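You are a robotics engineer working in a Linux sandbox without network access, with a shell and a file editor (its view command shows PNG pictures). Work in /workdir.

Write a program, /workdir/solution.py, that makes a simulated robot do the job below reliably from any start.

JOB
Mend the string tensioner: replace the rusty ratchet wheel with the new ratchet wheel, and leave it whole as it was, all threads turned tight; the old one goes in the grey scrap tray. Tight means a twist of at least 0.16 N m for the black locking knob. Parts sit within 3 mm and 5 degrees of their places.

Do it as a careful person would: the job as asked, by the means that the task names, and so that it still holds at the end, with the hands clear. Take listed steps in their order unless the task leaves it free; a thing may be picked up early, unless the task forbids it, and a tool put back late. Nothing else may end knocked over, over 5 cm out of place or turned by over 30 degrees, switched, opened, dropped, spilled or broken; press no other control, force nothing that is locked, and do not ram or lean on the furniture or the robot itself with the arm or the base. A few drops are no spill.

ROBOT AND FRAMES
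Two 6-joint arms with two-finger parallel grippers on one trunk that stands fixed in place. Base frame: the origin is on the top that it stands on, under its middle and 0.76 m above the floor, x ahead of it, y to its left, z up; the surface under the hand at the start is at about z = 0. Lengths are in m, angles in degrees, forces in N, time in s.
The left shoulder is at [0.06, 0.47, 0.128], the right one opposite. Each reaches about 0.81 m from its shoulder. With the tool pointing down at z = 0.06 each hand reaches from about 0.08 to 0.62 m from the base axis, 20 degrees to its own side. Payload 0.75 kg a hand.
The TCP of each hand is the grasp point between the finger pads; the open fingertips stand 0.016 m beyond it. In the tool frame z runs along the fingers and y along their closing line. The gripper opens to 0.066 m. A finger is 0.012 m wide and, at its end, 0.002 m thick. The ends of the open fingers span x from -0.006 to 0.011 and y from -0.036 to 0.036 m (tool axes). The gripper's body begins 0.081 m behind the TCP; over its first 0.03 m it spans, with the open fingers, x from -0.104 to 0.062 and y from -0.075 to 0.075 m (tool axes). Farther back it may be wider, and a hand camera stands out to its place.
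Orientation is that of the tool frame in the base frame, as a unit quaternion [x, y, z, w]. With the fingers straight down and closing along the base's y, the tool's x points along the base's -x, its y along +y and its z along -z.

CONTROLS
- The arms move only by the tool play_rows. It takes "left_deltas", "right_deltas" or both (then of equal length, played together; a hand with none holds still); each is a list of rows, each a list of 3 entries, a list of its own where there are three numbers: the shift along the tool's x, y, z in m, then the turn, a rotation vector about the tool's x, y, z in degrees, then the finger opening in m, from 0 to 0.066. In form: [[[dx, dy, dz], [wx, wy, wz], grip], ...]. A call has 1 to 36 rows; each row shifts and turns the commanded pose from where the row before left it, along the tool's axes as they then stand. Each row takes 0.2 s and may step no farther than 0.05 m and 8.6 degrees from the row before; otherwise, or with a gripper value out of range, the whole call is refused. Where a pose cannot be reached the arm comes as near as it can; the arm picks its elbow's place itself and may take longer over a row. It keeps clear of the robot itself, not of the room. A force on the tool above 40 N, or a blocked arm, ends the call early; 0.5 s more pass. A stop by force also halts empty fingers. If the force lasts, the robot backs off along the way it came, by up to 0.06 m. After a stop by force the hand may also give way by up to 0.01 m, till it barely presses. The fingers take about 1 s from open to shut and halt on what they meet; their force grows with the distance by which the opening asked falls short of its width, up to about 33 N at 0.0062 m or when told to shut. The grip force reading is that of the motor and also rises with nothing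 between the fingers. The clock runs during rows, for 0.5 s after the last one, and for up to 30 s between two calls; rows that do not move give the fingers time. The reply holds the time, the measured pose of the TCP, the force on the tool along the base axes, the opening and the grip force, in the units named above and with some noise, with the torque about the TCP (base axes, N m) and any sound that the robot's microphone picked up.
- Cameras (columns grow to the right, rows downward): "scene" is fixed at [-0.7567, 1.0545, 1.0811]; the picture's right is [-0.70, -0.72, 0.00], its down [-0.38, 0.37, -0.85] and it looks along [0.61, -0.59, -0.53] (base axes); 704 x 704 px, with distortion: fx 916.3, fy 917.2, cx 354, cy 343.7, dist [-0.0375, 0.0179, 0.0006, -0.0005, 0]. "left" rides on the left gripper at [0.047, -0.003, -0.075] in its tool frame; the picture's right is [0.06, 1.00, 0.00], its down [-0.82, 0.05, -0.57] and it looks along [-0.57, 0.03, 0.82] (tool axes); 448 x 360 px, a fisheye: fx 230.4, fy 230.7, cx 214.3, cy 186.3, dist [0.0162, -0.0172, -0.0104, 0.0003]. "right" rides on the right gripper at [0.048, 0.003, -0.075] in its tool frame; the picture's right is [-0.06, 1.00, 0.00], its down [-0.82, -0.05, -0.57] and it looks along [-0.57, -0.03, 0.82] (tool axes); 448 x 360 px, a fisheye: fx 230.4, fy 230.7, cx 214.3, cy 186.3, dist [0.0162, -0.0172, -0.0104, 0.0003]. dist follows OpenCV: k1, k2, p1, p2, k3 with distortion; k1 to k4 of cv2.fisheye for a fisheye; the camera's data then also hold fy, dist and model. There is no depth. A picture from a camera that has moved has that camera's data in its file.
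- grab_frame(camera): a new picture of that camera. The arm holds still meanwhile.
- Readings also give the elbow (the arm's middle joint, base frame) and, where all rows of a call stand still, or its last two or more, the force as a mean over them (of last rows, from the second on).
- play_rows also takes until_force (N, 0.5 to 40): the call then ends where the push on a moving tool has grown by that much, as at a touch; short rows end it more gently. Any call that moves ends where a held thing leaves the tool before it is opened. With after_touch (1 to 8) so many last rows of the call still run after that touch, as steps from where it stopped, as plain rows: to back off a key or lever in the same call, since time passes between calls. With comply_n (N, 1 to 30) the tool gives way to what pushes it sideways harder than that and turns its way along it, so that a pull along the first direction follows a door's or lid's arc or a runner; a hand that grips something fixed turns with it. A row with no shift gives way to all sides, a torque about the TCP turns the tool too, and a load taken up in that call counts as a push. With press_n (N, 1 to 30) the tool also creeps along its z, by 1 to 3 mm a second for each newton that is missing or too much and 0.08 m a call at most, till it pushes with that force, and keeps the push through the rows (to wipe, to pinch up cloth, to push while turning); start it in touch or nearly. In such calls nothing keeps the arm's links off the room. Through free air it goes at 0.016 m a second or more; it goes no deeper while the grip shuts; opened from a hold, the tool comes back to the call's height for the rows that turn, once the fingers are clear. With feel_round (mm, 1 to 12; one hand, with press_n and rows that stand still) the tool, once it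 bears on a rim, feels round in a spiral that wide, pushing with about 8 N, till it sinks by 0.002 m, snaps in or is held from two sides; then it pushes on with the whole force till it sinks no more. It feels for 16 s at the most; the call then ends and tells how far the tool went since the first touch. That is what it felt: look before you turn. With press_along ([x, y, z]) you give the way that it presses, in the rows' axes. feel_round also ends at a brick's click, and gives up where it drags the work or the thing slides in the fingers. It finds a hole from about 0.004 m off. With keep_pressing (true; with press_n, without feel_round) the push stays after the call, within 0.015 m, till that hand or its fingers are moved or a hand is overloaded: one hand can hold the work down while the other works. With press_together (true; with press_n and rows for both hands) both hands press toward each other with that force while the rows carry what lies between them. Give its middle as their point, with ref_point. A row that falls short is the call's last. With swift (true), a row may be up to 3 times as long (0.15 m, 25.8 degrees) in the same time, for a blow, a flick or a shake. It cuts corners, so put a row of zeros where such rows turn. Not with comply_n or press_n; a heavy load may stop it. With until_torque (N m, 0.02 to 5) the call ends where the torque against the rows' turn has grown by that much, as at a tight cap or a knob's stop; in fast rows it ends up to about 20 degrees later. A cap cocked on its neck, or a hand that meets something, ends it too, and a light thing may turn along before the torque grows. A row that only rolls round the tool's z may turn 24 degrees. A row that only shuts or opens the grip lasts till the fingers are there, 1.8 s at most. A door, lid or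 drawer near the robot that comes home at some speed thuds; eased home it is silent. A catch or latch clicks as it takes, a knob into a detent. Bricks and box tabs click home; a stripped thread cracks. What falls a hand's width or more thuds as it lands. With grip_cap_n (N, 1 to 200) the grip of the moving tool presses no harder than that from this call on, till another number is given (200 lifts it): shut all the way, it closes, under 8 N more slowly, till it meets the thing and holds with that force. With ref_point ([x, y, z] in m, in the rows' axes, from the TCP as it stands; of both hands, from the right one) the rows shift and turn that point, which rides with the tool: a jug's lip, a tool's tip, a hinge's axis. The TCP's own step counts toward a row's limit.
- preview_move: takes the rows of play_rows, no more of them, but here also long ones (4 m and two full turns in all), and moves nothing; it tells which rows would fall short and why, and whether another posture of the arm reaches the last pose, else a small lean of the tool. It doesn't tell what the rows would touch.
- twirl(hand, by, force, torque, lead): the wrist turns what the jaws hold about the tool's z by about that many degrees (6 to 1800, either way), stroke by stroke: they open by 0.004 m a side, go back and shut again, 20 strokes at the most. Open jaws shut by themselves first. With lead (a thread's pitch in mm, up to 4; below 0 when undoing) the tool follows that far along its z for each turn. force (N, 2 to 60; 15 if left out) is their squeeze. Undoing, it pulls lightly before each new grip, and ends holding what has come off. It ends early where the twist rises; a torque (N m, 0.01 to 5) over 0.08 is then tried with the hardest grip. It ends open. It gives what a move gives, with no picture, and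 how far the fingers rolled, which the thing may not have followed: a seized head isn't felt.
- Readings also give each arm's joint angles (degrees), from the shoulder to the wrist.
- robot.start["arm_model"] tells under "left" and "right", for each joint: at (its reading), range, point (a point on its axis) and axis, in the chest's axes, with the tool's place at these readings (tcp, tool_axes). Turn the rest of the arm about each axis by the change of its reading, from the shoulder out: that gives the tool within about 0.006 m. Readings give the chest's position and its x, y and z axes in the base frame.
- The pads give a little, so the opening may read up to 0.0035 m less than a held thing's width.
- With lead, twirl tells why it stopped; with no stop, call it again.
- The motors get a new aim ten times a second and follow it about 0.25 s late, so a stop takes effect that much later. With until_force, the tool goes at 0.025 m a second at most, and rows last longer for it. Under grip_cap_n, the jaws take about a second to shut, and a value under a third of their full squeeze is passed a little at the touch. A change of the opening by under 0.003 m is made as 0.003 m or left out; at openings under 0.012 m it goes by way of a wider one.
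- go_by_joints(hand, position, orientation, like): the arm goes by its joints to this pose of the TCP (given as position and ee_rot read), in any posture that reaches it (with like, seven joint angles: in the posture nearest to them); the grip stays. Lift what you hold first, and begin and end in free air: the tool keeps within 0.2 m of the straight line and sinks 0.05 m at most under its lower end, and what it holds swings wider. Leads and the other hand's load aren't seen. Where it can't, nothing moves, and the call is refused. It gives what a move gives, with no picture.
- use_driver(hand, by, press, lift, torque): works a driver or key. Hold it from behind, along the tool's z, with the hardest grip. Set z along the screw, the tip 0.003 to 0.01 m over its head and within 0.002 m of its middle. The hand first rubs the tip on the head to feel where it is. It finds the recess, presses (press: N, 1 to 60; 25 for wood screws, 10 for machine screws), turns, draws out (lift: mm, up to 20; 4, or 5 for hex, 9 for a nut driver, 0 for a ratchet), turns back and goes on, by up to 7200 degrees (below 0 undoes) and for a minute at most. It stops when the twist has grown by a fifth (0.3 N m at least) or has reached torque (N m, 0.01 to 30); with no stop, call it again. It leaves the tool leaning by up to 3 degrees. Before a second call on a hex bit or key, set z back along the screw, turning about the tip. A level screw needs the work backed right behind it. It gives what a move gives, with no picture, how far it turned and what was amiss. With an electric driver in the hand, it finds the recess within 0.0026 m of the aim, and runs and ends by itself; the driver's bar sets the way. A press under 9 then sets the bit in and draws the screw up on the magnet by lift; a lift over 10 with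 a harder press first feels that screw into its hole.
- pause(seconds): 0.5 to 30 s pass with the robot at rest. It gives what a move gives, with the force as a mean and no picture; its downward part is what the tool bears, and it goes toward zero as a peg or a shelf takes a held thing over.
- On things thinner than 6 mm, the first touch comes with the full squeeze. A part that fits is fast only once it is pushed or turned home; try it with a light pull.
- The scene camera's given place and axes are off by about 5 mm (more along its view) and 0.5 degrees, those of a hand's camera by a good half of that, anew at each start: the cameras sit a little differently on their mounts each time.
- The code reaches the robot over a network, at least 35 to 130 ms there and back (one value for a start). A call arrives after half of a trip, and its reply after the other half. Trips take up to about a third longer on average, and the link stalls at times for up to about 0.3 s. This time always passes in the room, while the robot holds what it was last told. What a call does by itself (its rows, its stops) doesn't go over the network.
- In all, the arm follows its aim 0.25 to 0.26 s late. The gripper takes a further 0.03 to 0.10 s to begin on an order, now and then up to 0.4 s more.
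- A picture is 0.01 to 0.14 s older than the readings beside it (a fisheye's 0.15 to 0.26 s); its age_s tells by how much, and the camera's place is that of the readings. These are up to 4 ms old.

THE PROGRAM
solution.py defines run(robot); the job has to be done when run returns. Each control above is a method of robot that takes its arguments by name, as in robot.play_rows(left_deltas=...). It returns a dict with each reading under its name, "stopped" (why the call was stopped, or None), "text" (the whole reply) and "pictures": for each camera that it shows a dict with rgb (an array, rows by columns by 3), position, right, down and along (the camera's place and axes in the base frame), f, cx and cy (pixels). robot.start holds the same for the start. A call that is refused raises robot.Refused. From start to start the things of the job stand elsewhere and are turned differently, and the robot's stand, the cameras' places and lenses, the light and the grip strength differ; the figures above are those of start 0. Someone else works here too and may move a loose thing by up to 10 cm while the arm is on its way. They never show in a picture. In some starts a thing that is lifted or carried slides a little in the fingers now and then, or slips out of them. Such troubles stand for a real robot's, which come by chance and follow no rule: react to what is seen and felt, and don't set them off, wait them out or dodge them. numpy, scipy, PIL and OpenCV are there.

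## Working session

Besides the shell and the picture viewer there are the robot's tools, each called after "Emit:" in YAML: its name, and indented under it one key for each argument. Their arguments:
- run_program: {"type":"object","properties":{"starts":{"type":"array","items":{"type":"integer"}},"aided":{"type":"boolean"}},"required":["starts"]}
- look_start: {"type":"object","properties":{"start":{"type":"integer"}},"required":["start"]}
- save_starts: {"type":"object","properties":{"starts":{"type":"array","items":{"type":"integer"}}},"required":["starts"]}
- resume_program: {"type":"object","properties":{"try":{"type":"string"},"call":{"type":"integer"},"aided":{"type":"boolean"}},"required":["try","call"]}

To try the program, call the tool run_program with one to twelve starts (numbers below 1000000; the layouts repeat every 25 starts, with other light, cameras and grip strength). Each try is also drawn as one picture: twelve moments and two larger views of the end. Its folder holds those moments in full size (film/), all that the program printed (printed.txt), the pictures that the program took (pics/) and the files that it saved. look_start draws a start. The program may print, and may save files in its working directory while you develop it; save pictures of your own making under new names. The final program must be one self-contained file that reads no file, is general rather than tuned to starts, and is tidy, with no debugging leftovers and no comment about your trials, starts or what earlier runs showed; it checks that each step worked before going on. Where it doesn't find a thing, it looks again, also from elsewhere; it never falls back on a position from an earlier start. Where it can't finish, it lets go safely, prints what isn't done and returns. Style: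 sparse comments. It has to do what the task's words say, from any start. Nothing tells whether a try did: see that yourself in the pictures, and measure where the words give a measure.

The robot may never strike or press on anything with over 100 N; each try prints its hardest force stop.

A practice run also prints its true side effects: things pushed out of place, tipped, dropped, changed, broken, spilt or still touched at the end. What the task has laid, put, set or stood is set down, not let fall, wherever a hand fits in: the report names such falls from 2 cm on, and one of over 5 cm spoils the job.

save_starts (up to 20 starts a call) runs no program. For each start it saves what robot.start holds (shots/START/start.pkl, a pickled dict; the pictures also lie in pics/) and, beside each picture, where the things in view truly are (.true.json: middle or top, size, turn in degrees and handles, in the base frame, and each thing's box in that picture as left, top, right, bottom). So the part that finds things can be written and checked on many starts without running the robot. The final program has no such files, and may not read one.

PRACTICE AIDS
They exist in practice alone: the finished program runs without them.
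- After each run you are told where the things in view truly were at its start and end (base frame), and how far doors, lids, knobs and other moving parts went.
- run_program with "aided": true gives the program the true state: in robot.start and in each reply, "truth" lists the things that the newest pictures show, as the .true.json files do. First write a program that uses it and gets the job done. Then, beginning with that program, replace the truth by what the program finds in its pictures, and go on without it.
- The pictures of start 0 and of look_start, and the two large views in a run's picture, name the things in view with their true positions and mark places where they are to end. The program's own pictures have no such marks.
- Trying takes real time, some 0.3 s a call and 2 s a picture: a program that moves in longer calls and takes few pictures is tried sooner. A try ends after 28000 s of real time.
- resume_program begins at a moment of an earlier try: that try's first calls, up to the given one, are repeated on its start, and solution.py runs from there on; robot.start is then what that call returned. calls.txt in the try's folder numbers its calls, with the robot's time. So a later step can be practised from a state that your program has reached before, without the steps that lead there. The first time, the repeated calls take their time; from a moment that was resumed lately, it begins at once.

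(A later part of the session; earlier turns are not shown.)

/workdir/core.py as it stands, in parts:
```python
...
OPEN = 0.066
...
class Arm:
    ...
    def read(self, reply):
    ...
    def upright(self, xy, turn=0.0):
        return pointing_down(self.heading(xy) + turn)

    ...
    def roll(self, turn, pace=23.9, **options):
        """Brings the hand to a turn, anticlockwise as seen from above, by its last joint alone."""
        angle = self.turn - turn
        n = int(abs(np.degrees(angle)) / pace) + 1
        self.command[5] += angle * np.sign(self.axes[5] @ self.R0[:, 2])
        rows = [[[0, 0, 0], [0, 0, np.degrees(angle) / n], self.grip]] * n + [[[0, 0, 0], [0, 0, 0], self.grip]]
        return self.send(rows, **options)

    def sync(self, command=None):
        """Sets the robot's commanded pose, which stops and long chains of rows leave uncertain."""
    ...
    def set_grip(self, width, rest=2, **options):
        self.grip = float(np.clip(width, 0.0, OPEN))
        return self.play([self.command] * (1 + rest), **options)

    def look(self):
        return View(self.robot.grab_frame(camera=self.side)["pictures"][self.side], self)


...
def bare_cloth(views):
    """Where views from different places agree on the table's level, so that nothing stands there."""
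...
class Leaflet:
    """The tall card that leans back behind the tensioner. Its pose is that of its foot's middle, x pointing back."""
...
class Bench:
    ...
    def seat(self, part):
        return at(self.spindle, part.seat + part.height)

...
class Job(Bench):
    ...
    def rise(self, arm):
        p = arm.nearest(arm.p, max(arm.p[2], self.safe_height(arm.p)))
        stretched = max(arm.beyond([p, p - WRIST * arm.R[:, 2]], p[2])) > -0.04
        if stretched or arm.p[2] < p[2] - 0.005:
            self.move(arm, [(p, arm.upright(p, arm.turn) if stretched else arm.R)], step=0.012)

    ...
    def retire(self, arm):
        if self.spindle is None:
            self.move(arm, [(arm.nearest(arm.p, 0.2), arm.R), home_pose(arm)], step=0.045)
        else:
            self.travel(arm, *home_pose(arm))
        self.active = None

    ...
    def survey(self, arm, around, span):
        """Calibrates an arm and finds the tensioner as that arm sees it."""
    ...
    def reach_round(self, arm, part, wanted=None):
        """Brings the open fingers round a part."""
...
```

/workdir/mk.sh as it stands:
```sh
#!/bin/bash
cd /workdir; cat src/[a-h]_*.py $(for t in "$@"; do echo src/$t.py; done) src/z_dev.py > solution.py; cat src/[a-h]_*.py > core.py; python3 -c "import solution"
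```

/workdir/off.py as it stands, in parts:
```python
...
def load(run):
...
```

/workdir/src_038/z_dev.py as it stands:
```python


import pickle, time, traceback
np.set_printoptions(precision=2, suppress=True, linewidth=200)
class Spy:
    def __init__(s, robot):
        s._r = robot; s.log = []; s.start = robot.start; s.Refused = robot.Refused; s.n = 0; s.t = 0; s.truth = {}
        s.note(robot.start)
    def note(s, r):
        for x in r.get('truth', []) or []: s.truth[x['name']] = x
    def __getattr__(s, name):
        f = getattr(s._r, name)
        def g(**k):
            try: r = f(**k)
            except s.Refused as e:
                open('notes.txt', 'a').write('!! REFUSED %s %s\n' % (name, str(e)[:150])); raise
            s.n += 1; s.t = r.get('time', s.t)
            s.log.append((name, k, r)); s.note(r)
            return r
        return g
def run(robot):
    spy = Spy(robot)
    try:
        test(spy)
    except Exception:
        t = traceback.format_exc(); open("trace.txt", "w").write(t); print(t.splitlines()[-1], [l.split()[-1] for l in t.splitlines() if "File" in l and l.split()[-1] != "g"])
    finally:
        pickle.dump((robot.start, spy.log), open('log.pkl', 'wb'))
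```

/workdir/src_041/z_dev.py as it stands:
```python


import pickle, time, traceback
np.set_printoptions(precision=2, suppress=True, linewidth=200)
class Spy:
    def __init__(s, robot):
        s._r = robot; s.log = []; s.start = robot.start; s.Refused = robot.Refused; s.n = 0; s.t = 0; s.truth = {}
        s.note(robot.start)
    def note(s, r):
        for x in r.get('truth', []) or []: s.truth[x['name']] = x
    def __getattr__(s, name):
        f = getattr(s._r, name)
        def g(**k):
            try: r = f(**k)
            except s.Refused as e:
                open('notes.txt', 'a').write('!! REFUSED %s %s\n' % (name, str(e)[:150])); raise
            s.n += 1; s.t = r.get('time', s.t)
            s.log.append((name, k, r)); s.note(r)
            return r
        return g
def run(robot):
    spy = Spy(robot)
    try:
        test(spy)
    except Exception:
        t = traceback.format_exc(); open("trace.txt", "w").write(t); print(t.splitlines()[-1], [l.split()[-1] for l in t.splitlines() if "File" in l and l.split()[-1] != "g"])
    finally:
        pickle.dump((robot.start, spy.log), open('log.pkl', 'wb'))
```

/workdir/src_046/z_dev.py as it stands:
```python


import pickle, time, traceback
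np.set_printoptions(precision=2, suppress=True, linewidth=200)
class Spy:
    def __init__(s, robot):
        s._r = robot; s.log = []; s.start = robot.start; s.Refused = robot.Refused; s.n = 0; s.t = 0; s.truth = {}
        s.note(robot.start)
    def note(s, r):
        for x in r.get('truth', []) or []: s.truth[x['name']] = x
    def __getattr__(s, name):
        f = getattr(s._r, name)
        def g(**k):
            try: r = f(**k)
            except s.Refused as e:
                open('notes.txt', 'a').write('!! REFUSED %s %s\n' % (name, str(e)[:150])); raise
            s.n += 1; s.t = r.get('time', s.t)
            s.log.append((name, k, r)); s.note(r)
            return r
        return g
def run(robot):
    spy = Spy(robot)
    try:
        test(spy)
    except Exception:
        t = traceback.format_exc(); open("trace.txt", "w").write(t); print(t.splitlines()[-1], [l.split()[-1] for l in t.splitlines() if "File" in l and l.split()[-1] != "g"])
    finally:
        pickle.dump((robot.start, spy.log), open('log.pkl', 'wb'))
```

```bash
cd /workdir; cat sheet.py | head -30; ls runs/046_start125/pics | grep png | tr '\n' ' '; echo; grep -n "grab_frame" runs/046_start125/calls.txt | awk -F'[: ]' '{printf "%s(%s) ", $2,$3}'; head -3 runs/046_start125/calls.txt; cat pr.py
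```

```text
import sys,glob,os
from PIL import Image, ImageDraw
def sheet(files,out='v/a.png',cols=3,crop=None,scale=1.0):
    ims=[]
    for f in files:
        im=Image.open(f).convert('RGB')
        if crop: im=im.crop(crop)
        im=im.resize((int(im.width*scale),int(im.height*scale)),Image.LANCZOS)
        ImageDraw.Draw(im).text((3,3),os.path.basename(f)[:-4],fill='yellow'); ims.append(im)
    w,h=ims[0].size
    W=Image.new('RGB',(w*min(cols,len(ims)),h*((len(ims)+cols-1)//cols)))
    for i,im in enumerate(ims): W.paste(im.resize((w,h)),((i%cols)*w,(i//cols)*h))
    W.save(out)
if __name__=='__main__':
    run=glob.glob('runs/'+sys.argv[1]+'*')[0]
    fs=sorted(f for f in glob.glob(run+'/pics/*.png') if 'scene' not in f and '000_' not in f)
    sel=eval('fs'+sys.argv[2]) if sys.argv[2][0]=='[' else [glob.glob(run+'/pics/%03d_*.png'%int(n))[0] for n in sys.argv[2].split(',')]
    sheet(sel,cols=int(sys.argv[3]) if len(sys.argv)>3 else 3,scale=float(sys.argv[4]) if len(sys.argv)>4 else 1,crop=eval(sys.argv[5]) if len(sys.argv)>5 else None)
000_left.png 000_right.png 000_scene.png 004_left.png 007_left.png 009_left.png 012_left.png 014_left.png 017_left.png 019_left.png 022_left.png 024_left.png 028_right.png 031_right.png 033_right.png 036_right.png 038_right.png 041_right.png 043_right.png 046_right.png 048_right.png 054_right.png 057_right.png 110_right.png 118_right.png 121_right.png 124_right.png 131_right.png 137_right.png 140_right.png 143_right.png 150_right.png 156_right.png 159_right.png 162_right.png 169_right.png 174_right.png 178_right.png 181_right.png 188_right.png 193_right.png 196_right.png 200_right.png 206_right.png 214_right.png 219_left.png 223_left.png 232_left.png 236_left.png 239_left.png 242_left.png 246_left.png 249_left.png 252_left.png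 263_left.png 266_left.png 269_left.png 273_left.png 276_left.png 281_right.png 284_right.png 291_right.png 296_right.png 301_right.png 304_right.png 307_right.png 313_right.png 318_right.png 326_right.png 329_right.png 332_right.png 338_right.png 342_right.png 346_right.png 349_right.png 352_right.png 358_right.png 370_right.png 384_right.png 389_right.png 392_right.png 395_right.png 401_right.png 407_right.png 413_right.png 416_right.png 419_right.png 425_right.png 433_right.png 439_right.png 442_right.png 446_right.png 449_right.png 453_right.png 456_right.png 459_right.png 462_right.png 465_right.png 471_right.png 479_right.png 524_right.png 527_right.png 530_right.png 
4(4.1) 6(6.8) 8(8.9) 10(13.2) 12(16.7) 14(19.3) 16(23.2) 18(29.0) 20(33.5) 23(42.9) 25(45.6) 27(47.7) 29(52.0) 31(55.5) 33(58.1) 35(62.0) 37(67.4) 39(71.9) 43(93.1) 46(96.3) 87(192.8) 94(203.4) 97(208.3) 100(211.9) 106(221.6) 111(229.4) 114(233.5) 117(237.4) 123(247.4) 128(256.1) 131(260.2) 134(264.5) 140(275.5) 145(283.4) 148(288.2) 151(292.7) 157(303.0) 162(310.9) 165(314.6) 168(319.3) 174(332.0) 181(342.8) 186(350.7) 189(354.8) 198(371.8) 201(377.7) 204(383.6) 207(396.4) 210(401.2) 213(404.6) 216(408.8) 226(428.9) 229(434.9) 232(440.7) 235(456.5) 238(461.4) 243(474.5) 246(478.9) 252(488.0) 257(498.5) 261(506.4) 264(510.6) 267(514.7) 273(523.4) 278(531.1) 285(541.9) 288(547.3) 291(551.3) 297(561.0) 300(566.7) 304(573.7) 307(578.0) 310(581.9) 316(590.8) 327(612.9) 340(629.6) 345(637.2) 348(639.4) 351(643.5) 357(652.1) 362(662.6) 368(671.4) 371(675.6) 374(679.7) 380(688.1) 387(703.0) 393(710.6) 396(715.3) 400(723.0) 403(729.1) 406(735.0) 409(743.6) 412(748.5) 415(753.8) 418(757.9) 424(768.2) 431(779.7) 474(880.5) 477(885.6) 480(890.5) 1 0.8 s go_by_joints
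2 1.6 s go_by_joints
3 4.0 s play_rows
"""Views of an unaided run, from its pictures alone."""
from off import *
import json,os
def pic_views(run,start):
    st=pickle.load(open(f'shots/{start}/start.pkl','rb'))
    arms={h:Arm(Fake(st),h) for h in ('left','right')};V=[]
    for f in sorted(glob.glob(f'runs/{run}/pics/*.png')):
        n,h=os.path.basename(f)[:-4].split('_')
        if h=='scene' or int(n)==0: continue
        j=json.load(open(f[:-4]+'.json'));j=j.get('camera',j) if isinstance(j.get('camera'),dict) else j
        p=dict(st['pictures'][h]);p.update({k:j[k] for k in ('position','right','down','along')});p['rgb']=cv2.imread(f)[...,::-1]
        a=arms[h];R,t=given_pose(p);tool=R@a.eye_R.T;tp=t-tool@a.eye_t
        q=a.q0.copy();q[0]+=a.heading(tp)-a.heading(a.p0);q[5]=q[5]-a.lean_and_turn(tp,tool)[1]*np.sign(a.axes[5]@a.R0[:,2]);a.q=q
        v=View(p,a);v.n=int(n);V.append(v)
    for h in arms: calibrate(arms[h],[v for v in V if v.arm is arms[h]][:9])
    for v in V: v.place(v.arm.errors)
    return arms,V
```

```bash
cd /workdir; python3 sheet.py 046_start125 219,223,232,236,246,252,263,276,281,284,291,296 4 0.75; cp v/a.png v/a1.png; python3 sheet.py 046_start125 352,358,370,384,389,401,433,439,442,446,462,465 4 0.75; cp v/a.png v/a2.png
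```

```text
(no output)
```

View /workdir/v/a1.png

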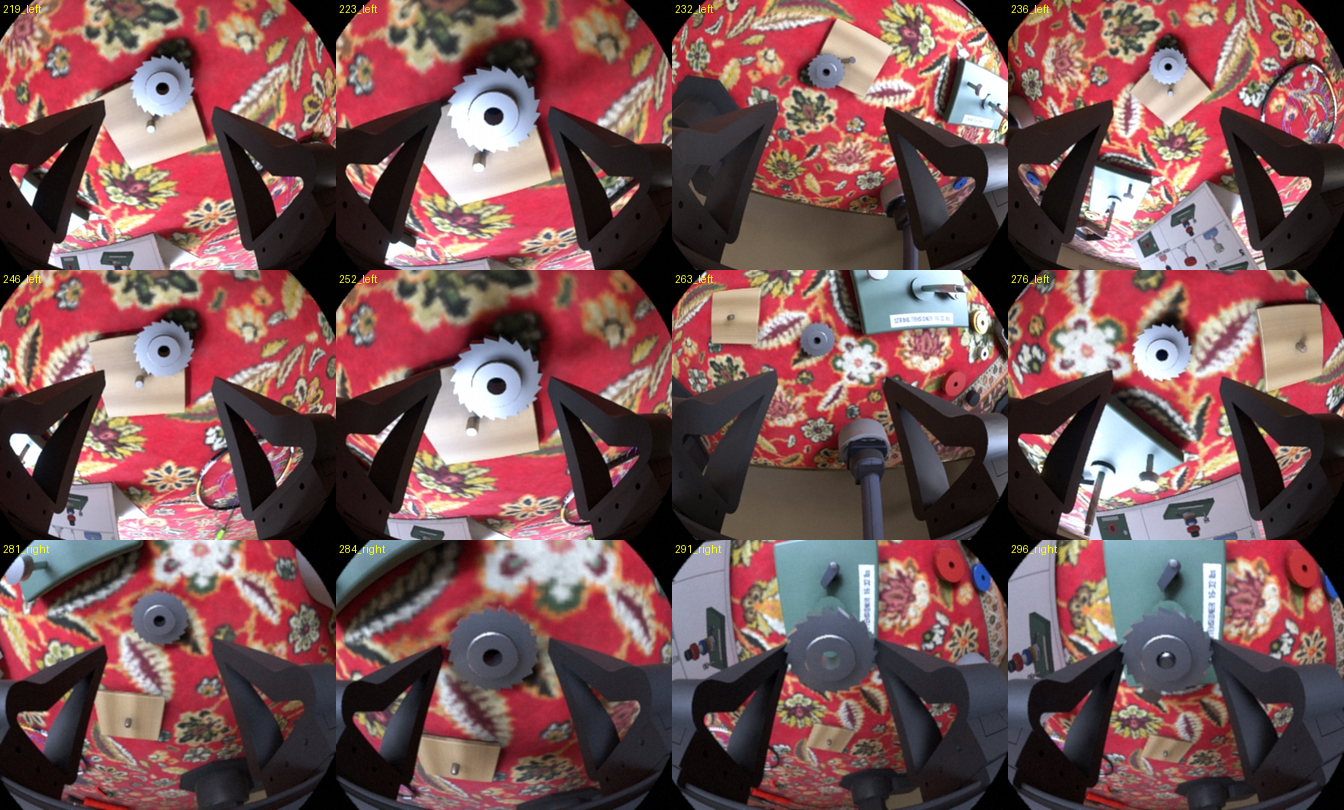

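View /workdir/v/a2.png

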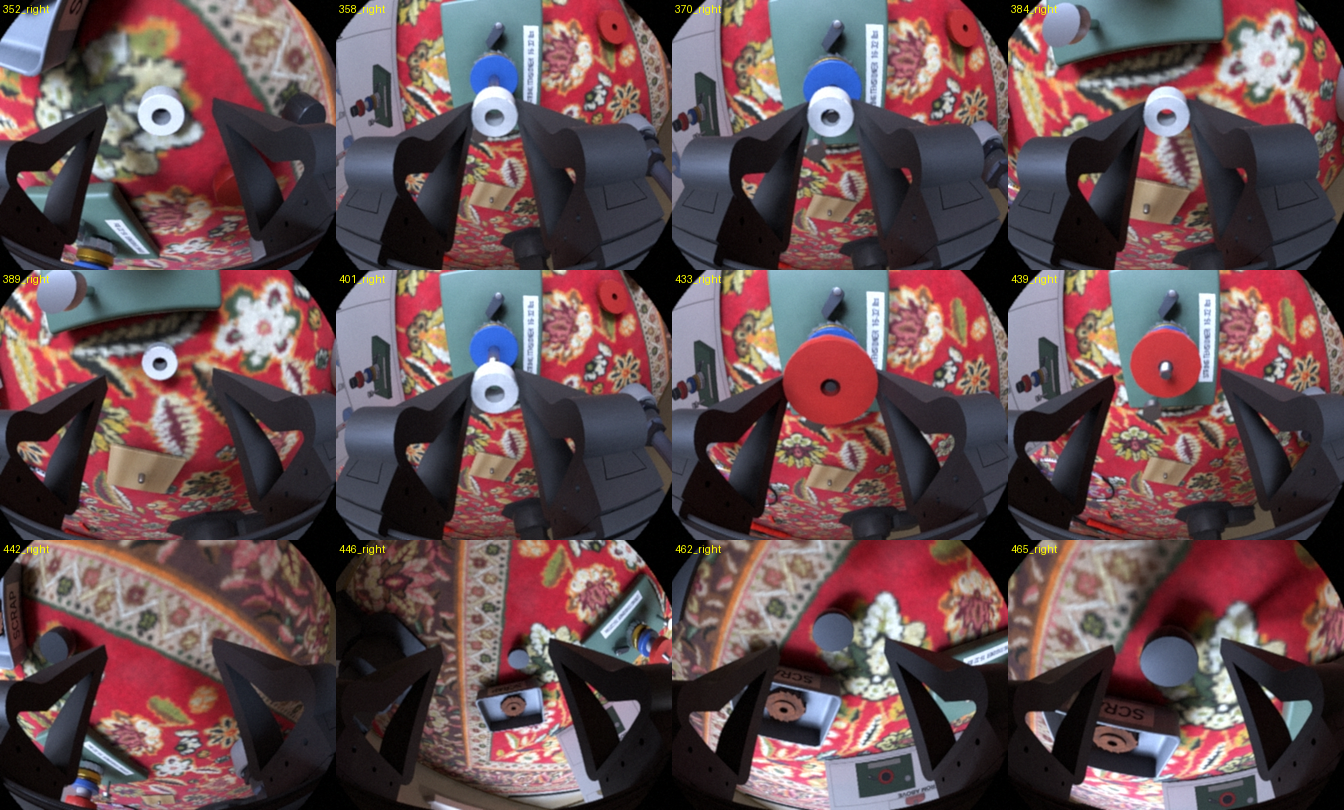

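Emit:
save_starts:
  starts: [124,125,127,128]

```text
shots/124: start.pkl, pics/000_scene.true.json, pics/000_right.true.json, pics/000_left.true.json
shots/125: start.pkl, pics/000_scene.true.json, pics/000_right.true.json, pics/000_left.true.json
shots/127: start.pkl, pics/000_scene.true.json, pics/000_right.true.json, pics/000_left.true.json
shots/128: start.pkl, pics/000_scene.true.json, pics/000_right.true.json, pics/000_left.true.json
```

```bash
cd /workdir; cat > src/x2.py <<'EOF'

START = 125
def test(robot):
    robot.start = pickle.load(open(f'/workdir/shots/{START}/start.pkl', 'rb'))
    job = Job(robot)
    now = robot.pause(seconds=0.5)
    for a in job.arms: a.read(now); a.sync()
    arm, knob = job.right, job.knob
    views, top, yaw = job.survey(arm, np.array([0.22, -0.03]), 0.25)
    job.spindle = top[:2]; job.bare = bare_cloth(views); job.leaflet = Leaflet(job.bare, views)
    knob.p = job.seat(knob)
    print({n.split()[0]: x['tilt'] for n, x in robot.truth.items() if n in [p.name for p in job.parts]})
    job.reach_round(arm, knob, arm.upright(job.spindle, 0.0))
    def yaw():
        arm.look(); return robot.truth['black locking knob']['yaw']
    y0 = yaw(); out = []
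    for t in (0.17, 0.21, 0.25):
        arm.set_grip(0.0, grip_cap_n=200)
        st = arm.roll(arm.turn + np.radians(25), pace=1.5, until_torque=t) or ''
        arm.set_grip(0.046); arm.roll(0.0)
        out.append('%.2f N m undoing: %s, knob turned %s' % (t, 'reached' if 'torque' in st else 'not reached', round(yaw() - y0, 1)))
    print(*out, sep='\n')
    arm.set_grip(OPEN); job.rise(arm); job.retire(arm)
EOF
./mk.sh x2
```

```text
(no output)
```

Emit:
resume_program:
  try: "046_start125"
  call: 482
  aided: true

```text
start 125: the program ran to its end; ended at 974 s after 51 calls; force stops 0; side effects: none; picture: runs/048_start125/film.png
truly, at the start (base frame, m): tensioner base middle [0.29, -0.054, 0.061], turned -76.0 degrees; new ratchet wheel middle [0.217, 0.25, 0.016], turned 8.0 degrees; brass drum half middle [0.29, -0.054, 0.052], turned -76.0 degrees; blue drum half middle [0.29, -0.054, 0.066], turned -76.0 degrees; white nylon collar middle [0.29, -0.054, 0.081], turned -76.0 degrees; red hand wheel middle [0.29, -0.054, 0.098], turned -76.0 degrees; black locking knob middle [0.29, -0.054, 0.12], turned -76.0 degrees; rusty ratchet wheel middle [0.29, -0.054, 0.038], turned -76.0 degrees; winder scrap top [0.295, -0.33, 0.004], turned -114.0 degrees; grey scrap tray middle [0.295, -0.33, 0.016], turned -114.0 degrees; string hook middle [0.403, 0.603, 0.006], turned 96.0 degrees; stringing awl middle [0.396, 0.667, 0.006], turned 70.0 degrees; tensioner leaflet middle [0.536, -0.091, 0.133], turned -85.0 degrees; purple racket string middle [0.64, 0.457, 0.001]; spare part board middle [0.244, 0.222, 0.01], turned -98.0 degrees; torn-off packet strip middle [0.615, 0.664, 0.0], its own corners [[0.664, 0.639, 0.0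], [0.669, 0.658, 0.0], [0.565, 0.688, 0.0], [0.56, 0.67, 0.0]], 100% lying open
truly, at the end (base frame, m): tensioner base middle [0.29, -0.055, 0.061], turned -76.0 degrees; new ratchet wheel middle [0.29, -0.055, 0.038], turned -15.0 degrees; brass drum half middle [0.29, -0.055, 0.052], turned -77.0 degrees; blue drum half middle [0.29, -0.055, 0.066], turned -77.0 degrees; white nylon collar middle [0.29, -0.055, 0.081], turned -94.0 degrees; red hand wheel middle [0.29, -0.055, 0.098], turned -63.0 degrees; black locking knob middle [0.29, -0.055, 0.12], turned 10.0 degrees; rusty ratchet wheel middle [0.297, -0.328, 0.012], turned 156.0 degrees; winder scrap top [0.295, -0.33, 0.004], turned -114.0 degrees; grey scrap tray middle [0.295, -0.33, 0.016], turned -114.0 degrees; spare part board middle [0.244, 0.222, 0.01], turned -98.0 degrees; string hook middle [0.403, 0.603, 0.006], turned 96.0 degrees; stringing awl middle [0.396, 0.667, 0.006], turned 70.0 degrees; tensioner leaflet middle [0.536, -0.091, 0.133], turned -85.0 degrees
{'new': 0, 'brass': 0, 'blue': 0, 'white': 0, 'red': 0, 'black': 0, 'rusty': 0}
0.17 N m undoing: reached, knob turned 1.0
0.21 N m undoing: reached, knob turned 3.0
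0.25 N m undoing: reached, knob turned 4.0
```

```bash
cd /workdir; sed -i 's/^START = .*/START = 127/' src/x2.py; ./mk.sh x2
```

```text
(no output)
```

Emit:
resume_program:
  try: "046_start127"
  call: 493
  aided: true

```text
start 127: the program ran to its end; ended at 975 s after 51 calls; force stops 0; side effects: none; picture: runs/049_start127/film.png
truly, at the start (base frame, m): tensioner base middle [0.2, -0.021, 0.061], turned -57.0 degrees; new ratchet wheel middle [0.198, 0.234, 0.015], turned 53.0 degrees; brass drum half middle [0.2, -0.021, 0.052], turned -57.0 degrees; blue drum half middle [0.2, -0.021, 0.066], turned -57.0 degrees; white nylon collar middle [0.2, -0.021, 0.081], turned -57.0 degrees; red hand wheel middle [0.2, -0.021, 0.098], turned -57.0 degrees; black locking knob middle [0.2, -0.021, 0.12], turned -57.0 degrees; rusty ratchet wheel middle [0.2, -0.021, 0.038], turned -57.0 degrees; winder scrap top [0.235, -0.272, 0.004], turned -56.0 degrees; tensioner leaflet middle [0.441, -0.108, 0.133], turned -90.0 degrees; grey scrap tray middle [0.235, -0.272, 0.016], turned -56.0 degrees; purple racket string middle [0.54, 0.457, 0.001]; string hook middle [0.303, 0.603, 0.006], turned 96.0 degrees; stringing awl middle [0.296, 0.667, 0.006], turned 70.0 degrees; torn-off packet strip middle [0.514, 0.664, 0.0], its own corners [[0.563, 0.64, 0.0], [0.569, 0.658, 0.0], [0.465, 0.688, 0.0], [0.46, 0.67, 0.0]], 100% lying open; green-grip racket middle [0.599, 0.345, 0.011], turned 86.0 degrees
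truly, at the end (base frame, m): tensioner base middle [0.2, -0.021, 0.061], turned -57.0 degrees; new ratchet wheel middle [0.2, -0.021, 0.038], turned -134.0 degrees; brass drum half middle [0.2, -0.022, 0.052], turned -44.0 degrees; blue drum half middle [0.2, -0.021, 0.066], turned -56.0 degrees; white nylon collar middle [0.2, -0.021, 0.081], turned -57.0 degrees; red hand wheel middle [0.2, -0.021, 0.098], turned -58.0 degrees; black locking knob middle [0.2, -0.021, 0.12], turned -27.0 degrees; rusty ratchet wheel middle [0.234, -0.272, 0.012], turned -147.0 degrees; winder scrap top [0.235, -0.272, 0.004], turned -56.0 degrees; grey scrap tray middle [0.235, -0.272, 0.016], turned -56.0 degrees; spare part board middle [0.141, 0.226, 0.01], turned -113.0 degrees; string hook middle [0.303, 0.603, 0.006], turned 96.0 degrees; stringing awl middle [0.296, 0.667, 0.006], turned 70.0 degrees; tensioner leaflet middle [0.441, -0.108, 0.133], turned -90.0 degrees; purple racket string middle [0.54, 0.457, 0.001]
{'new': 0, 'brass': 0, 'blue': 0, 'white': 0, 'red': 0, 'black': 0, 'rusty': 0}
0.17 N m undoing: reached, knob turned 0.0
0.21 N m undoing: reached, knob turned 0.0
0.25 N m undoing: reached, knob turned 0.0
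```

```bash
cd /workdir; sed -i 's/^START = .*/START = 124/' src/x2.py; ./mk.sh x2
```

```text
(no output)
```

Emit:
resume_program:
  try: "046_start124"
  call: 454
  aided: true

```text
start 124: the program ran to its end; ended at 917 s after 51 calls; force stops 0; side effects: none; picture: runs/050_start124/film.png
truly, at the start (base frame, m): tensioner base middle [0.169, -0.111, 0.061], turned -83.0 degrees; new ratchet wheel middle [0.223, 0.224, 0.016], turned -82.0 degrees; brass drum half middle [0.169, -0.111, 0.052], turned -83.0 degrees; blue drum half middle [0.169, -0.111, 0.066], turned -83.0 degrees; white nylon collar middle [0.169, -0.111, 0.081], turned -83.0 degrees; red hand wheel middle [0.169, -0.111, 0.098], turned -83.0 degrees; black locking knob middle [0.169, -0.111, 0.12], turned -83.0 degrees; rusty ratchet wheel middle [0.169, -0.111, 0.038], turned -83.0 degrees; winder scrap top [0.289, -0.325, 0.004], turned -80.0 degrees; string hook middle [0.403, 0.603, 0.006], turned 96.0 degrees; stringing awl middle [0.396, 0.667, 0.006], turned 70.0 degrees; grey scrap tray middle [0.289, -0.325, 0.016], turned -80.0 degrees; spare part board middle [0.223, 0.224, 0.01], turned -82.0 degrees
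truly, at the end (base frame, m): tensioner base middle [0.169, -0.111, 0.061], turned -83.0 degrees; new ratchet wheel middle [0.17, -0.111, 0.038], turned -38.0 degrees; brass drum half middle [0.17, -0.111, 0.052], turned -85.0 degrees; blue drum half middle [0.17, -0.111, 0.066], turned -85.0 degrees; white nylon collar middle [0.17, -0.111, 0.081], turned -67.0 degrees; red hand wheel middle [0.17, -0.111, 0.098], turned -82.0 degrees; black locking knob middle [0.169, -0.111, 0.12], turned -104.0 degrees; rusty ratchet wheel middle [0.289, -0.325, 0.012], turned -171.0 degrees; winder scrap top [0.289, -0.325, 0.004], turned -80.0 degrees; grey scrap tray middle [0.289, -0.325, 0.016], turned -80.0 degrees; spare part board middle [0.223, 0.224, 0.01], turned -82.0 degrees; string hook middle [0.403, 0.603, 0.006], turned 96.0 degrees; stringing awl middle [0.396, 0.667, 0.006], turned 70.0 degrees; tensioner leaflet middle [0.511, -0.107, 0.133], turned -88.0 degrees
{'new': 0, 'brass': 0, 'blue': 0, 'white': 0, 'red': 0, 'black': 0, 'rusty': 0}
0.17 N m undoing: reached, knob turned 1.0
0.21 N m undoing: reached, knob turned 3.0
0.25 N m undoing: reached, knob turned 5.0
```

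```bash
cd /workdir; cp core.py solution.py; cmp solution.py runs/046_start125/solution.py && echo same
```

```text
same
```

```bash
cd /workdir; grep PROBE runs/*/notes.txt | cut -c6-120 | tail -60; for r in 048_start125 049_start127 050_start124; do python3 - <<EOF
import pickle,numpy as np
st,log=pickle.load(open('runs/$r/log.pkl','rb'))
print('$r')
for n,(name,k,r) in enumerate(log):
    if n>len(log)-22 and name=='play_rows':
        rows=k['right_deltas']
        print(n,len(rows),'roll %.1f'%sum(x[1][2] for x in rows),k.get('until_torque'),k.get('grip_cap_n'),'q6',r['right_joint angles'][6],'T',r['right_ft_torque'],'F',r['right_wrist_force'],'w',r['right_gripper_width'],r['right_grip_force'],(r['stopped'] or '')[:70])
EOF
done
```

```text
026_start75/notes.txt:428   773 PROBE 0.17:T:0.0 0.21:T:1.0 0.25:-:21.0 0.30:-:45.0
026_start76/notes.txt:526   872 PROBE 0.17:T:0.0 0.21:T:1.0 0.25:T:1.0 0.30:-:22.0
026_start77/notes.txt:475   818 PROBE 0.17:T:1.0 0.21:T:2.0 0.25:T:4.0 0.30:-:28.0
026_start78/notes.txt:472   827 PROBE 0.17:T:1.0 0.21:T:2.0 0.25:T:4.0 0.30:-:29.0
026_start79/notes.txt:536   955 PROBE 0.17:T:1.0 0.21:T:2.0 0.25:T:4.0 0.30:-:29.0
026_start80/notes.txt:401   706 PROBE 0.17:T:1.0 0.21:T:2.0 0.25:T:5.0 0.30:-:-329.0
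026_start81/notes.txt:452   741 PROBE 0.17:T:1.0 0.21:T:2.0 0.25:T:4.0 0.30:-:28.0
026_start82/notes.txt:414   723 PROBE 0.17:T:0.0 0.21:T:0.0 0.25:T:1.0 0.30:-:23.0
026_start83/notes.txt:492   825 PROBE 0.17:T:1.0 0.21:T:2.0 0.25:T:4.0 0.30:-:28.0
026_start84/notes.txt:439   780 PROBE 0.17:T:0.0 0.21:T:0.0 0.25:T:0.0 0.30:-:22.0
026_start85/notes.txt:427   711 PROBE 0.17:T:1.0 0.21:T:2.0 0.25:T:4.0 0.30:-:26.0
026_start86/notes.txt:419   712 PROBE 0.17:T:1.0 0.21:T:3.0 0.25:T:4.0 0.30:-:28.0
028_start26/notes.txt:487   872 PROBE 0.17:T:1.0 0.21:T:3.0 0.25:T:5.0 0.30:-:29.0
028_start37/notes.txt:424   738 PROBE 0.17:T:2.0 0.21:T:4.0 0.25:T:5.0 0.30:-:28.0
028_start41/notes.txt:427   735 PROBE 0.17:T:1.0 0.21:T:2.0 0.25:T:4.0 0.30:-:28.0
028_start44/notes.txt:437   742 PROBE 0.17:T:0.0 0.21:T:1.0 0.25:T:3.0 0.30:-:26.0
028_start53/notes.txt:393   715 PROBE 0.17:T:1.0 0.21:T:3.0 0.25:-:29.0 0.30:-:52.0
028_start54/notes.txt:432   782 PROBE 0.17:T:0.0 0.21:T:0.0 0.25:T:0.0 0.30:-:20.0
028_start65/notes.txt:424   776 PROBE 0.17:T:1.0 0.21:T:2.0 0.25:T:4.0 0.30:-:28.0
028_start72/notes.txt:456   788 PROBE 0.17:T:1.0 0.21:T:1.0 0.25:T:3.0 0.30:-:26.0
028_start89/notes.txt:434   760 PROBE 0.17:T:1.0 0.21:T:2.0 0.25:T:4.0 0.30:-:28.0
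028_start90/notes.txt:694  1181 PROBE 0.17:T:2.0 0.21:T:3.0 0.25:T:4.0 0.30:-:28.0
028_start95/notes.txt:440   786 PROBE 0.17:T:1.0 0.21:T:3.0 0.25:T:5.0 0.30:-:30.0
040_start101/notes.txt:428   752 PROBE 0.17:T:0.0 0.21:T:0.0 0.25:T:0.0 0.30:-:20.0
040_start1020/notes.txt:402   696 PROBE 0.17:T:0.0 0.21:T:0.0 0.25:T:1.0 0.30:T:1.0
040_start1021/notes.txt:428   742 PROBE 0.17:T:1.0 0.21:T:2.0 0.25:T:4.0 0.30:-:28.0
040_start1022/notes.txt:416   784 PROBE 0.17:T:1.0 0.21:T:3.0 0.25:T:5.0 0.30:-:29.0
040_start1023/notes.txt:460   803 PROBE 0.17:T:0.0 0.21:T:0.0 0.25:T:5.0 0.30:-:19.0
040_start1024/notes.txt:412   728 PROBE 0.17:T:1.0 0.21:T:2.0 0.25:T:4.0 0.30:-:29.0
040_start1037/notes.txt:467   844 PROBE 0.17:T:2.0 0.21:T:4.0 0.25:T:6.0 0.30:-:30.0
040_start109/notes.txt:463   792 PROBE 0.17:T:1.0 0.21:T:3.0 0.25:T:4.0 0.30:-:28.0
048_start125
30 18 roll -25.0 0.17 None q6 0.3 T [-0.17, 0.21, 0.12] F [3.6, 5.3, 6.6] w 0.0329 33.1 stopped in row 3 (right hand): the torque grew by the amount asked; th
32 3 roll 0.0 None None q6 0.3 T [-0.16, 0.15, -0.03] F [2.9, 4.8, 3.1] w 0.0458 0.0 
33 2 roll 1.0 None None q6 1.1 T [-0.11, 0.07, 0.04] F [0.2, 2.3, 4.0] w 0.0458 0.1 
35 3 roll 0.0 None 200 q6 1.2 T [0.05, -0.04, -0.04] F [-0.8, -2.1, 4.6] w 0.0325 33.2 
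36 18 roll -25.0 0.21 None q6 -0.1 T [0.01, 0.12, 0.27] F [2.9, 3.6, 5.1] w 0.0325 33.5 stopped in row 3 (right hand): the torque grew by the amount asked; th
38 3 roll 0.0 None None q6 0.1 T [-0.15, 0.18, 0.02] F [2.2, 5.7, 2.1] w 0.0465 0.1 
39 2 roll 1.2 None None q6 0.9 T [0.1, -0.03, 0.02] F [-0.8, -2.7, 1.6] w 0.0465 0.0 
41 3 roll 0.0 None 200 q6 1.0 T [-0.22, 0.14, 0.0] F [1.5, 3.6, 9.3] w 0.0322 33.4 
42 18 roll -25.0 0.25 None q6 -0.5 T [0.03, 0.05, 0.27] F [0.1, -0.1, 2.2] w 0.0322 33.3 stopped in row 4 (right hand): the torque grew by the amount asked; th
44 3 roll 0.0 None None q6 -0.4 T [-0.12, 0.14, -0.03] F [-0.2, 2.2, 1.5] w 0.0462 0.0 
45 2 roll 1.8 None None q6 0.9 T [0.05, -0.06, 0.07] F [0.3, -0.5, 1.0] w 0.0462 0.1 
47 3 roll 0.0 None None q6 1.2 T [-0.14, 0.11, -0.02] F [1.0, 2.7, 2.7] w 0.0661 0.0 
48 6 roll 0.3 None None q6 1.1 T [0.04, -0.1, 0.01] F [2.0, 3.9, -2.5] w 0.0661 0.0 
49 23 roll 24.0 None None q6 1.6 T [0.08, -0.24, 0.0] F [2.7, 2.7, -1.6] w 0.0661 0.1 
049_start127
30 18 roll -25.0 0.17 None q6 -3.5 T [0.28, -0.05, 0.2] F [-0.6, -4.5, -4.9] w 0.0326 32.6 stopped in row 3 (right hand): the torque grew by the amount asked; th
32 3 roll 0.0 None None q6 -3.5 T [0.04, 0.01, -0.01] F [0.7, -0.6, 3.7] w 0.0455 0.1 
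33 2 roll 1.5 None None q6 -2.2 T [0.22, -0.06, 0.01] F [-2.8, -7.1, -1.1] w 0.0455 0.0 
35 3 roll 0.0 None 200 q6 -2.2 T [-0.1, -0.1, 0.04] F [-0.4, 1.0, 5.9] w 0.0324 33.1 
36 18 roll -25.0 0.21 None q6 -4.6 T [0.21, -0.06, 0.3] F [-0.6, 0.6, -0.3] w 0.0322 32.9 stopped in row 4 (right hand): the torque grew by the amount asked; th
38 3 roll 0.0 None None q6 -4.7 T [0.05, 0.0, 0.04] F [-1.0, -0.3, 2.3] w 0.0463 0.1 
39 2 roll 2.6 None None q6 -2.3 T [0.17, -0.09, 0.0] F [-1.1, -2.1, 1.9] w 0.0463 0.0 
41 3 roll 0.0 None 200 q6 -2.0 T [-0.09, 0.09, 0.08] F [-0.1, -0.2, 8.7] w 0.0324 33.2 
42 18 roll -25.0 0.25 None q6 -6.4 T [0.22, -0.06, -0.03] F [-1.0, -3.0, -2.3] w 0.0319 33.1 stopped in row 5 (right hand): the torque grew by the amount asked; th
44 3 roll 0.0 None None q6 -6.4 T [-0.02, -0.02, 0.0] F [1.5, 0.3, 2.0] w 0.0459 0.1 
45 2 roll 4.4 None None q6 -2.4 T [0.07, -0.06, 0.02] F [-1.5, -0.4, 1.7] w 0.0459 0.0 
47 3 roll 0.0 None None q6 -2.1 T [0.22, -0.04, 0.01] F [-0.3, -3.4, 0.9] w 0.0659 0.1 
48 6 roll -0.5 None None q6 -2.0 T [0.19, -0.14, 0.03] F [-0.7, -0.1, -6.2] w 0.0659 0.0 
49 24 roll 33.3 None None q6 -2.5 T [0.12, -0.21, -0.06] F [2.7, 3.8, -2.6] w 0.0659 0.1 
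050_start124
30 18 roll -25.0 0.17 None q6 1.6 T [0.16, 0.36, 0.31] F [1.4, 0.0, -1.4] w 0.0328 32.4 stopped in row 3 (right hand): the torque grew by the amount asked; th
32 3 roll 0.0 None None q6 1.6 T [0.08, 0.05, 0.0] F [-0.1, -0.2, -1.1] w 0.046 0.1 
33 2 roll 1.1 None None q6 2.4 T [0.03, 0.0, 0.01] F [-0.5, 0.7, 1.5] w 0.046 0.0 
35 3 roll 0.0 None 200 q6 2.6 T [-0.1, -0.12, 0.01] F [-0.7, 0.9, 7.6] w 0.0331 32.9 
36 18 roll -25.0 0.21 None q6 1.3 T [0.22, 0.32, 0.33] F [0.9, -0.1, -0.3] w 0.0331 32.9 stopped in row 3 (right hand): the torque grew by the amount asked; th
38 3 roll 0.0 None None q6 1.4 T [0.1, 0.02, 0.01] F [0.2, -0.9, -0.1] w 0.046 0.0 
39 2 roll 1.4 None None q6 2.7 T [0.02, 0.02, 0.03] F [0.3, -0.5, 2.3] w 0.046 0.0 
41 3 roll 0.0 None 200 q6 2.7 T [0.15, 0.01, 0.03] F [-0.5, -1.3, 4.0] w 0.0328 32.6 
42 18 roll -25.0 0.25 None q6 0.4 T [0.25, 0.34, 0.28] F [1.8, 0.2, -0.9] w 0.0328 32.5 stopped in row 4 (right hand): the torque grew by the amount asked; th
44 3 roll 0.0 None None q6 0.5 T [0.03, 0.04, 0.0] F [2.4, -0.4, -0.2] w 0.0456 0.0 
45 2 roll 2.4 None None q6 2.5 T [0.07, -0.01, 0.06] F [0.4, -0.5, 2.0] w 0.0456 0.0 
47 3 roll 0.0 None None q6 2.8 T [0.18, -0.07, 0.01] F [-0.1, -2.6, 1.2] w 0.0659 0.0 
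48 5 roll 0.1 None None q6 2.8 T [0.2, 0.01, -0.06] F [-0.3, 0.2, -5.8] w 0.0659 0.0 
49 21 roll 35.1 None None q6 2.0 T [0.0, -0.13, -0.02] F [3.4, 3.6, 0.8] w 0.0659 0.1 
```

```bash
cd /workdir; sed -e "s/^    robot.start = pickle.*$//" -e "s/for t in (0.17, 0.21, 0.25)/for t in (0.09, 0.13, 0.17, 0.21, 0.25, 0.30)/" -e "s/print(\*out, sep='.n')/print(*out, sep=' | ')/" -e "s/N m undoing: %s, knob turned/%s/" src/x2.py > src/x3.py; ./mk.sh x3; tail -22 src/x3.py | head -20
```

```text
START = 124
def test(robot):

    job = Job(robot)
    now = robot.pause(seconds=0.5)
    for a in job.arms: a.read(now); a.sync()
    arm, knob = job.right, job.knob
    views, top, yaw = job.survey(arm, np.array([0.22, -0.03]), 0.25)
    job.spindle = top[:2]; job.bare = bare_cloth(views); job.leaflet = Leaflet(job.bare, views)
    knob.p = job.seat(knob)
    print({n.split()[0]: x['tilt'] for n, x in robot.truth.items() if n in [p.name for p in job.parts]})
    job.reach_round(arm, knob, arm.upright(job.spindle, 0.0))
    def yaw():
        arm.look(); return robot.truth['black locking knob']['yaw']
    y0 = yaw(); out = []
    for t in (0.09, 0.13, 0.17, 0.21, 0.25, 0.30):
        arm.set_grip(0.0, grip_cap_n=200)
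        st = arm.roll(arm.turn + np.radians(25), pace=1.5, until_torque=t) or ''
        arm.set_grip(0.046); arm.roll(0.0)
        out.append('%.2f %s %s' % (t, 'reached' if 'torque' in st else 'not reached', round(yaw() - y0, 1)))
```

Emit:
run_program:
  starts: [124,125,127]
  aided: true

```text
start 124: the program ran to its end; ended at 103 s after 68 calls; force stops 0; side effects: none; picture: runs/051_start124/film.png
truly, at the start (base frame, m): tensioner base middle [0.169, -0.111, 0.061], turned -83.0 degrees; new ratchet wheel middle [0.223, 0.224, 0.016], turned -82.0 degrees; brass drum half middle [0.169, -0.111, 0.052], turned -83.0 degrees; blue drum half middle [0.169, -0.111, 0.066], turned -83.0 degrees; white nylon collar middle [0.169, -0.111, 0.081], turned -83.0 degrees; red hand wheel middle [0.169, -0.111, 0.098], turned -83.0 degrees; black locking knob middle [0.169, -0.111, 0.12], turned -83.0 degrees; rusty ratchet wheel middle [0.169, -0.111, 0.038], turned -83.0 degrees; winder scrap top [0.289, -0.325, 0.004], turned -80.0 degrees; string hook middle [0.403, 0.603, 0.006], turned 96.0 degrees; stringing awl middle [0.396, 0.667, 0.006], turned 70.0 degrees; grey scrap tray middle [0.289, -0.325, 0.016], turned -80.0 degrees; spare part board middle [0.223, 0.224, 0.01], turned -82.0 degrees
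truly, at the end (base frame, m): tensioner base middle [0.169, -0.111, 0.061], turned -83.0 degrees; new ratchet wheel middle [0.223, 0.224, 0.016], turned -82.0 degrees; brass drum half middle [0.169, -0.111, 0.052], turned -83.0 degrees; blue drum half middle [0.169, -0.111, 0.066], turned -83.0 degrees; white nylon collar middle [0.169, -0.111, 0.081], turned -83.0 degrees; red hand wheel middle [0.169, -0.111, 0.098], turned -83.0 degrees; black locking knob middle [0.169, -0.111, 0.12], turned -52.0 degrees; rusty ratchet wheel middle [0.169, -0.111, 0.038], turned -83.0 degrees; winder scrap top [0.289, -0.325, 0.004], turned -80.0 degrees; grey scrap tray middle [0.289, -0.325, 0.016], turned -80.0 degrees; string hook middle [0.403, 0.603, 0.006], turned 96.0 degrees; stringing awl middle [0.396, 0.667, 0.006], turned 70.0 degrees; spare part board middle [0.223, 0.224, 0.01], turned -82.0 degrees; tensioner leaflet middle [0.511, -0.107, 0.133], turned -88.0 degrees
{'new': 0, 'brass': 0, 'blue': 0, 'white': 0, 'red': 0, 'black': 0, 'rusty': 0}
0.09 reached 1.0 | 0.13 reached 2.0 | 0.17 reached 3.0 | 0.21 reached 5.0 | 0.25 reached 7.0 | 0.30 not reached 31.0

start 125: the program ran to its end; ended at 103 s after 68 calls; force stops 0; side effects: none; picture: runs/051_start125/film.png
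truly, at the start (base frame, m): tensioner base middle [0.29, -0.054, 0.061], turned -76.0 degrees; new ratchet wheel middle [0.217, 0.25, 0.016], turned 8.0 degrees; brass drum half middle [0.29, -0.054, 0.052], turned -76.0 degrees; blue drum half middle [0.29, -0.054, 0.066], turned -76.0 degrees; white nylon collar middle [0.29, -0.054, 0.081], turned -76.0 degrees; red hand wheel middle [0.29, -0.054, 0.098], turned -76.0 degrees; black locking knob middle [0.29, -0.054, 0.12], turned -76.0 degrees; rusty ratchet wheel middle [0.29, -0.054, 0.038], turned -76.0 degrees; winder scrap top [0.295, -0.33, 0.004], turned -114.0 degrees; grey scrap tray middle [0.295, -0.33, 0.016], turned -114.0 degrees; string hook middle [0.403, 0.603, 0.006], turned 96.0 degrees; stringing awl middle [0.396, 0.667, 0.006], turned 70.0 degrees; tensioner leaflet middle [0.536, -0.091, 0.133], turned -85.0 degrees; purple racket string middle [0.64, 0.457, 0.001]; spare part board middle [0.244, 0.222, 0.01], turned -98.0 degrees; torn-off packet strip middle [0.615, 0.664, 0.0], its own corners [[0.664, 0.639, 0.0], [0.669, 0.658, 0.0], [0.565, 0.688, 0.0], [0.56, 0.67, 0.0]], 100% lying open
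truly, at the end (base frame, m): tensioner base middle [0.29, -0.054, 0.061], turned -76.0 degrees; new ratchet wheel middle [0.217, 0.25, 0.016], turned 8.0 degrees; brass drum half middle [0.29, -0.054, 0.052], turned -76.0 degrees; blue drum half middle [0.29, -0.054, 0.066], turned -76.0 degrees; white nylon collar middle [0.29, -0.054, 0.081], turned -76.0 degrees; red hand wheel middle [0.29, -0.054, 0.098], turned -75.0 degrees; black locking knob middle [0.29, -0.054, 0.12], turned -46.0 degrees; rusty ratchet wheel middle [0.29, -0.054, 0.038], turned -76.0 degrees; winder scrap top [0.295, -0.33, 0.004], turned -114.0 degrees; grey scrap tray middle [0.295, -0.33, 0.016], turned -114.0 degrees; string hook middle [0.403, 0.603, 0.006], turned 96.0 degrees; stringing awl middle [0.396, 0.667, 0.006], turned 70.0 degrees; purple racket string middle [0.64, 0.457, 0.001]; spare part board middle [0.244, 0.222, 0.01], turned -98.0 degrees; torn-off packet strip middle [0.615, 0.664, 0.0], its own corners [[0.664, 0.639, 0.0], [0.669, 0.658, 0.0], [0.565, 0.688, 0.0], [0.56, 0.67, 0.0]], 100% lying open; clipper lever middle [0.508, 0.772, 0.013], turned to -0.0 degrees (shut 0.0, open 16.0)
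truly, parts that move: clipper lever turns from 0 (shut) to 16 (open) degrees: -0 at the start, -0 to -0 on the way, -0 at the end
{'new': 0, 'brass': 0, 'blue': 0, 'white': 0, 'red': 0, 'black': 0, 'rusty': 0}
0.09 reached 1.0 | 0.13 reached 2.0 | 0.17 reached 3.0 | 0.21 reached 5.0 | 0.25 reached 7.0 | 0.30 not reached 30.0

start 127: the program ran to its end; ended at 98 s after 68 calls; force stops 0; side effects: none; picture: runs/051_start127/film.png
truly, at the start (base frame, m): tensioner base middle [0.2, -0.021, 0.061], turned -57.0 degrees; new ratchet wheel middle [0.198, 0.234, 0.015], turned 53.0 degrees; brass drum half middle [0.2, -0.021, 0.052], turned -57.0 degrees; blue drum half middle [0.2, -0.021, 0.066], turned -57.0 degrees; white nylon collar middle [0.2, -0.021, 0.081], turned -57.0 degrees; red hand wheel middle [0.2, -0.021, 0.098], turned -57.0 degrees; black locking knob middle [0.2, -0.021, 0.12], turned -57.0 degrees; rusty ratchet wheel middle [0.2, -0.021, 0.038], turned -57.0 degrees; winder scrap top [0.235, -0.272, 0.004], turned -56.0 degrees; tensioner leaflet middle [0.441, -0.108, 0.133], turned -90.0 degrees; grey scrap tray middle [0.235, -0.272, 0.016], turned -56.0 degrees; purple racket string middle [0.54, 0.457, 0.001]; string hook middle [0.303, 0.603, 0.006], turned 96.0 degrees; stringing awl middle [0.296, 0.667, 0.006], turned 70.0 degrees; torn-off packet strip middle [0.514, 0.664, 0.0], its own corners [[0.563, 0.64, 0.0], [0.569, 0.658, 0.0], [0.465, 0.688, 0.0], [0.46, 0.67, 0.0]], 100% lying open; green-grip racket middle [0.599, 0.345, 0.011], turned 86.0 degrees
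truly, at the end (base frame, m): tensioner base middle [0.2, -0.021, 0.061], turned -57.0 degrees; new ratchet wheel middle [0.198, 0.234, 0.015], turned 53.0 degrees; brass drum half middle [0.2, -0.021, 0.052], turned -57.0 degrees; blue drum half middle [0.2, -0.021, 0.066], turned -57.0 degrees; white nylon collar middle [0.2, -0.021, 0.081], turned -57.0 degrees; red hand wheel middle [0.2, -0.021, 0.098], turned -60.0 degrees; black locking knob middle [0.2, -0.021, 0.12], turned -37.0 degrees; rusty ratchet wheel middle [0.2, -0.021, 0.038], turned -57.0 degrees; winder scrap top [0.235, -0.272, 0.004], turned -56.0 degrees; grey scrap tray middle [0.235, -0.272, 0.016], turned -56.0 degrees; purple racket string middle [0.54, 0.457, 0.001]; string hook middle [0.303, 0.603, 0.006], turned 96.0 degrees; stringing awl middle [0.296, 0.667, 0.006], turned 70.0 degrees; torn-off packet strip middle [0.514, 0.664, 0.0], its own corners [[0.563, 0.64, 0.0], [0.569, 0.658, 0.0], [0.465, 0.688, 0.0], [0.46, 0.67, 0.0]], 100% lying open; tensioner leaflet middle [0.441, -0.108, 0.133], turned -90.0 degrees; green-grip racket middle [0.599, 0.345, 0.011], turned 86.0 degrees
{'new': 17, 'brass': 0, 'blue': 0, 'white': 0, 'red': 0, 'black': 0, 'rusty': 0}
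0.09 reached 0.0 | 0.13 reached 0.0 | 0.17 reached 0.0 | 0.21 reached 0.0 | 0.25 reached 0.0 | 0.30 not reached 20.0
```

```bash
cd /workdir; cp core.py solution.py; cmp solution.py runs/046_start125/solution.py && echo same
```

```text
same
```

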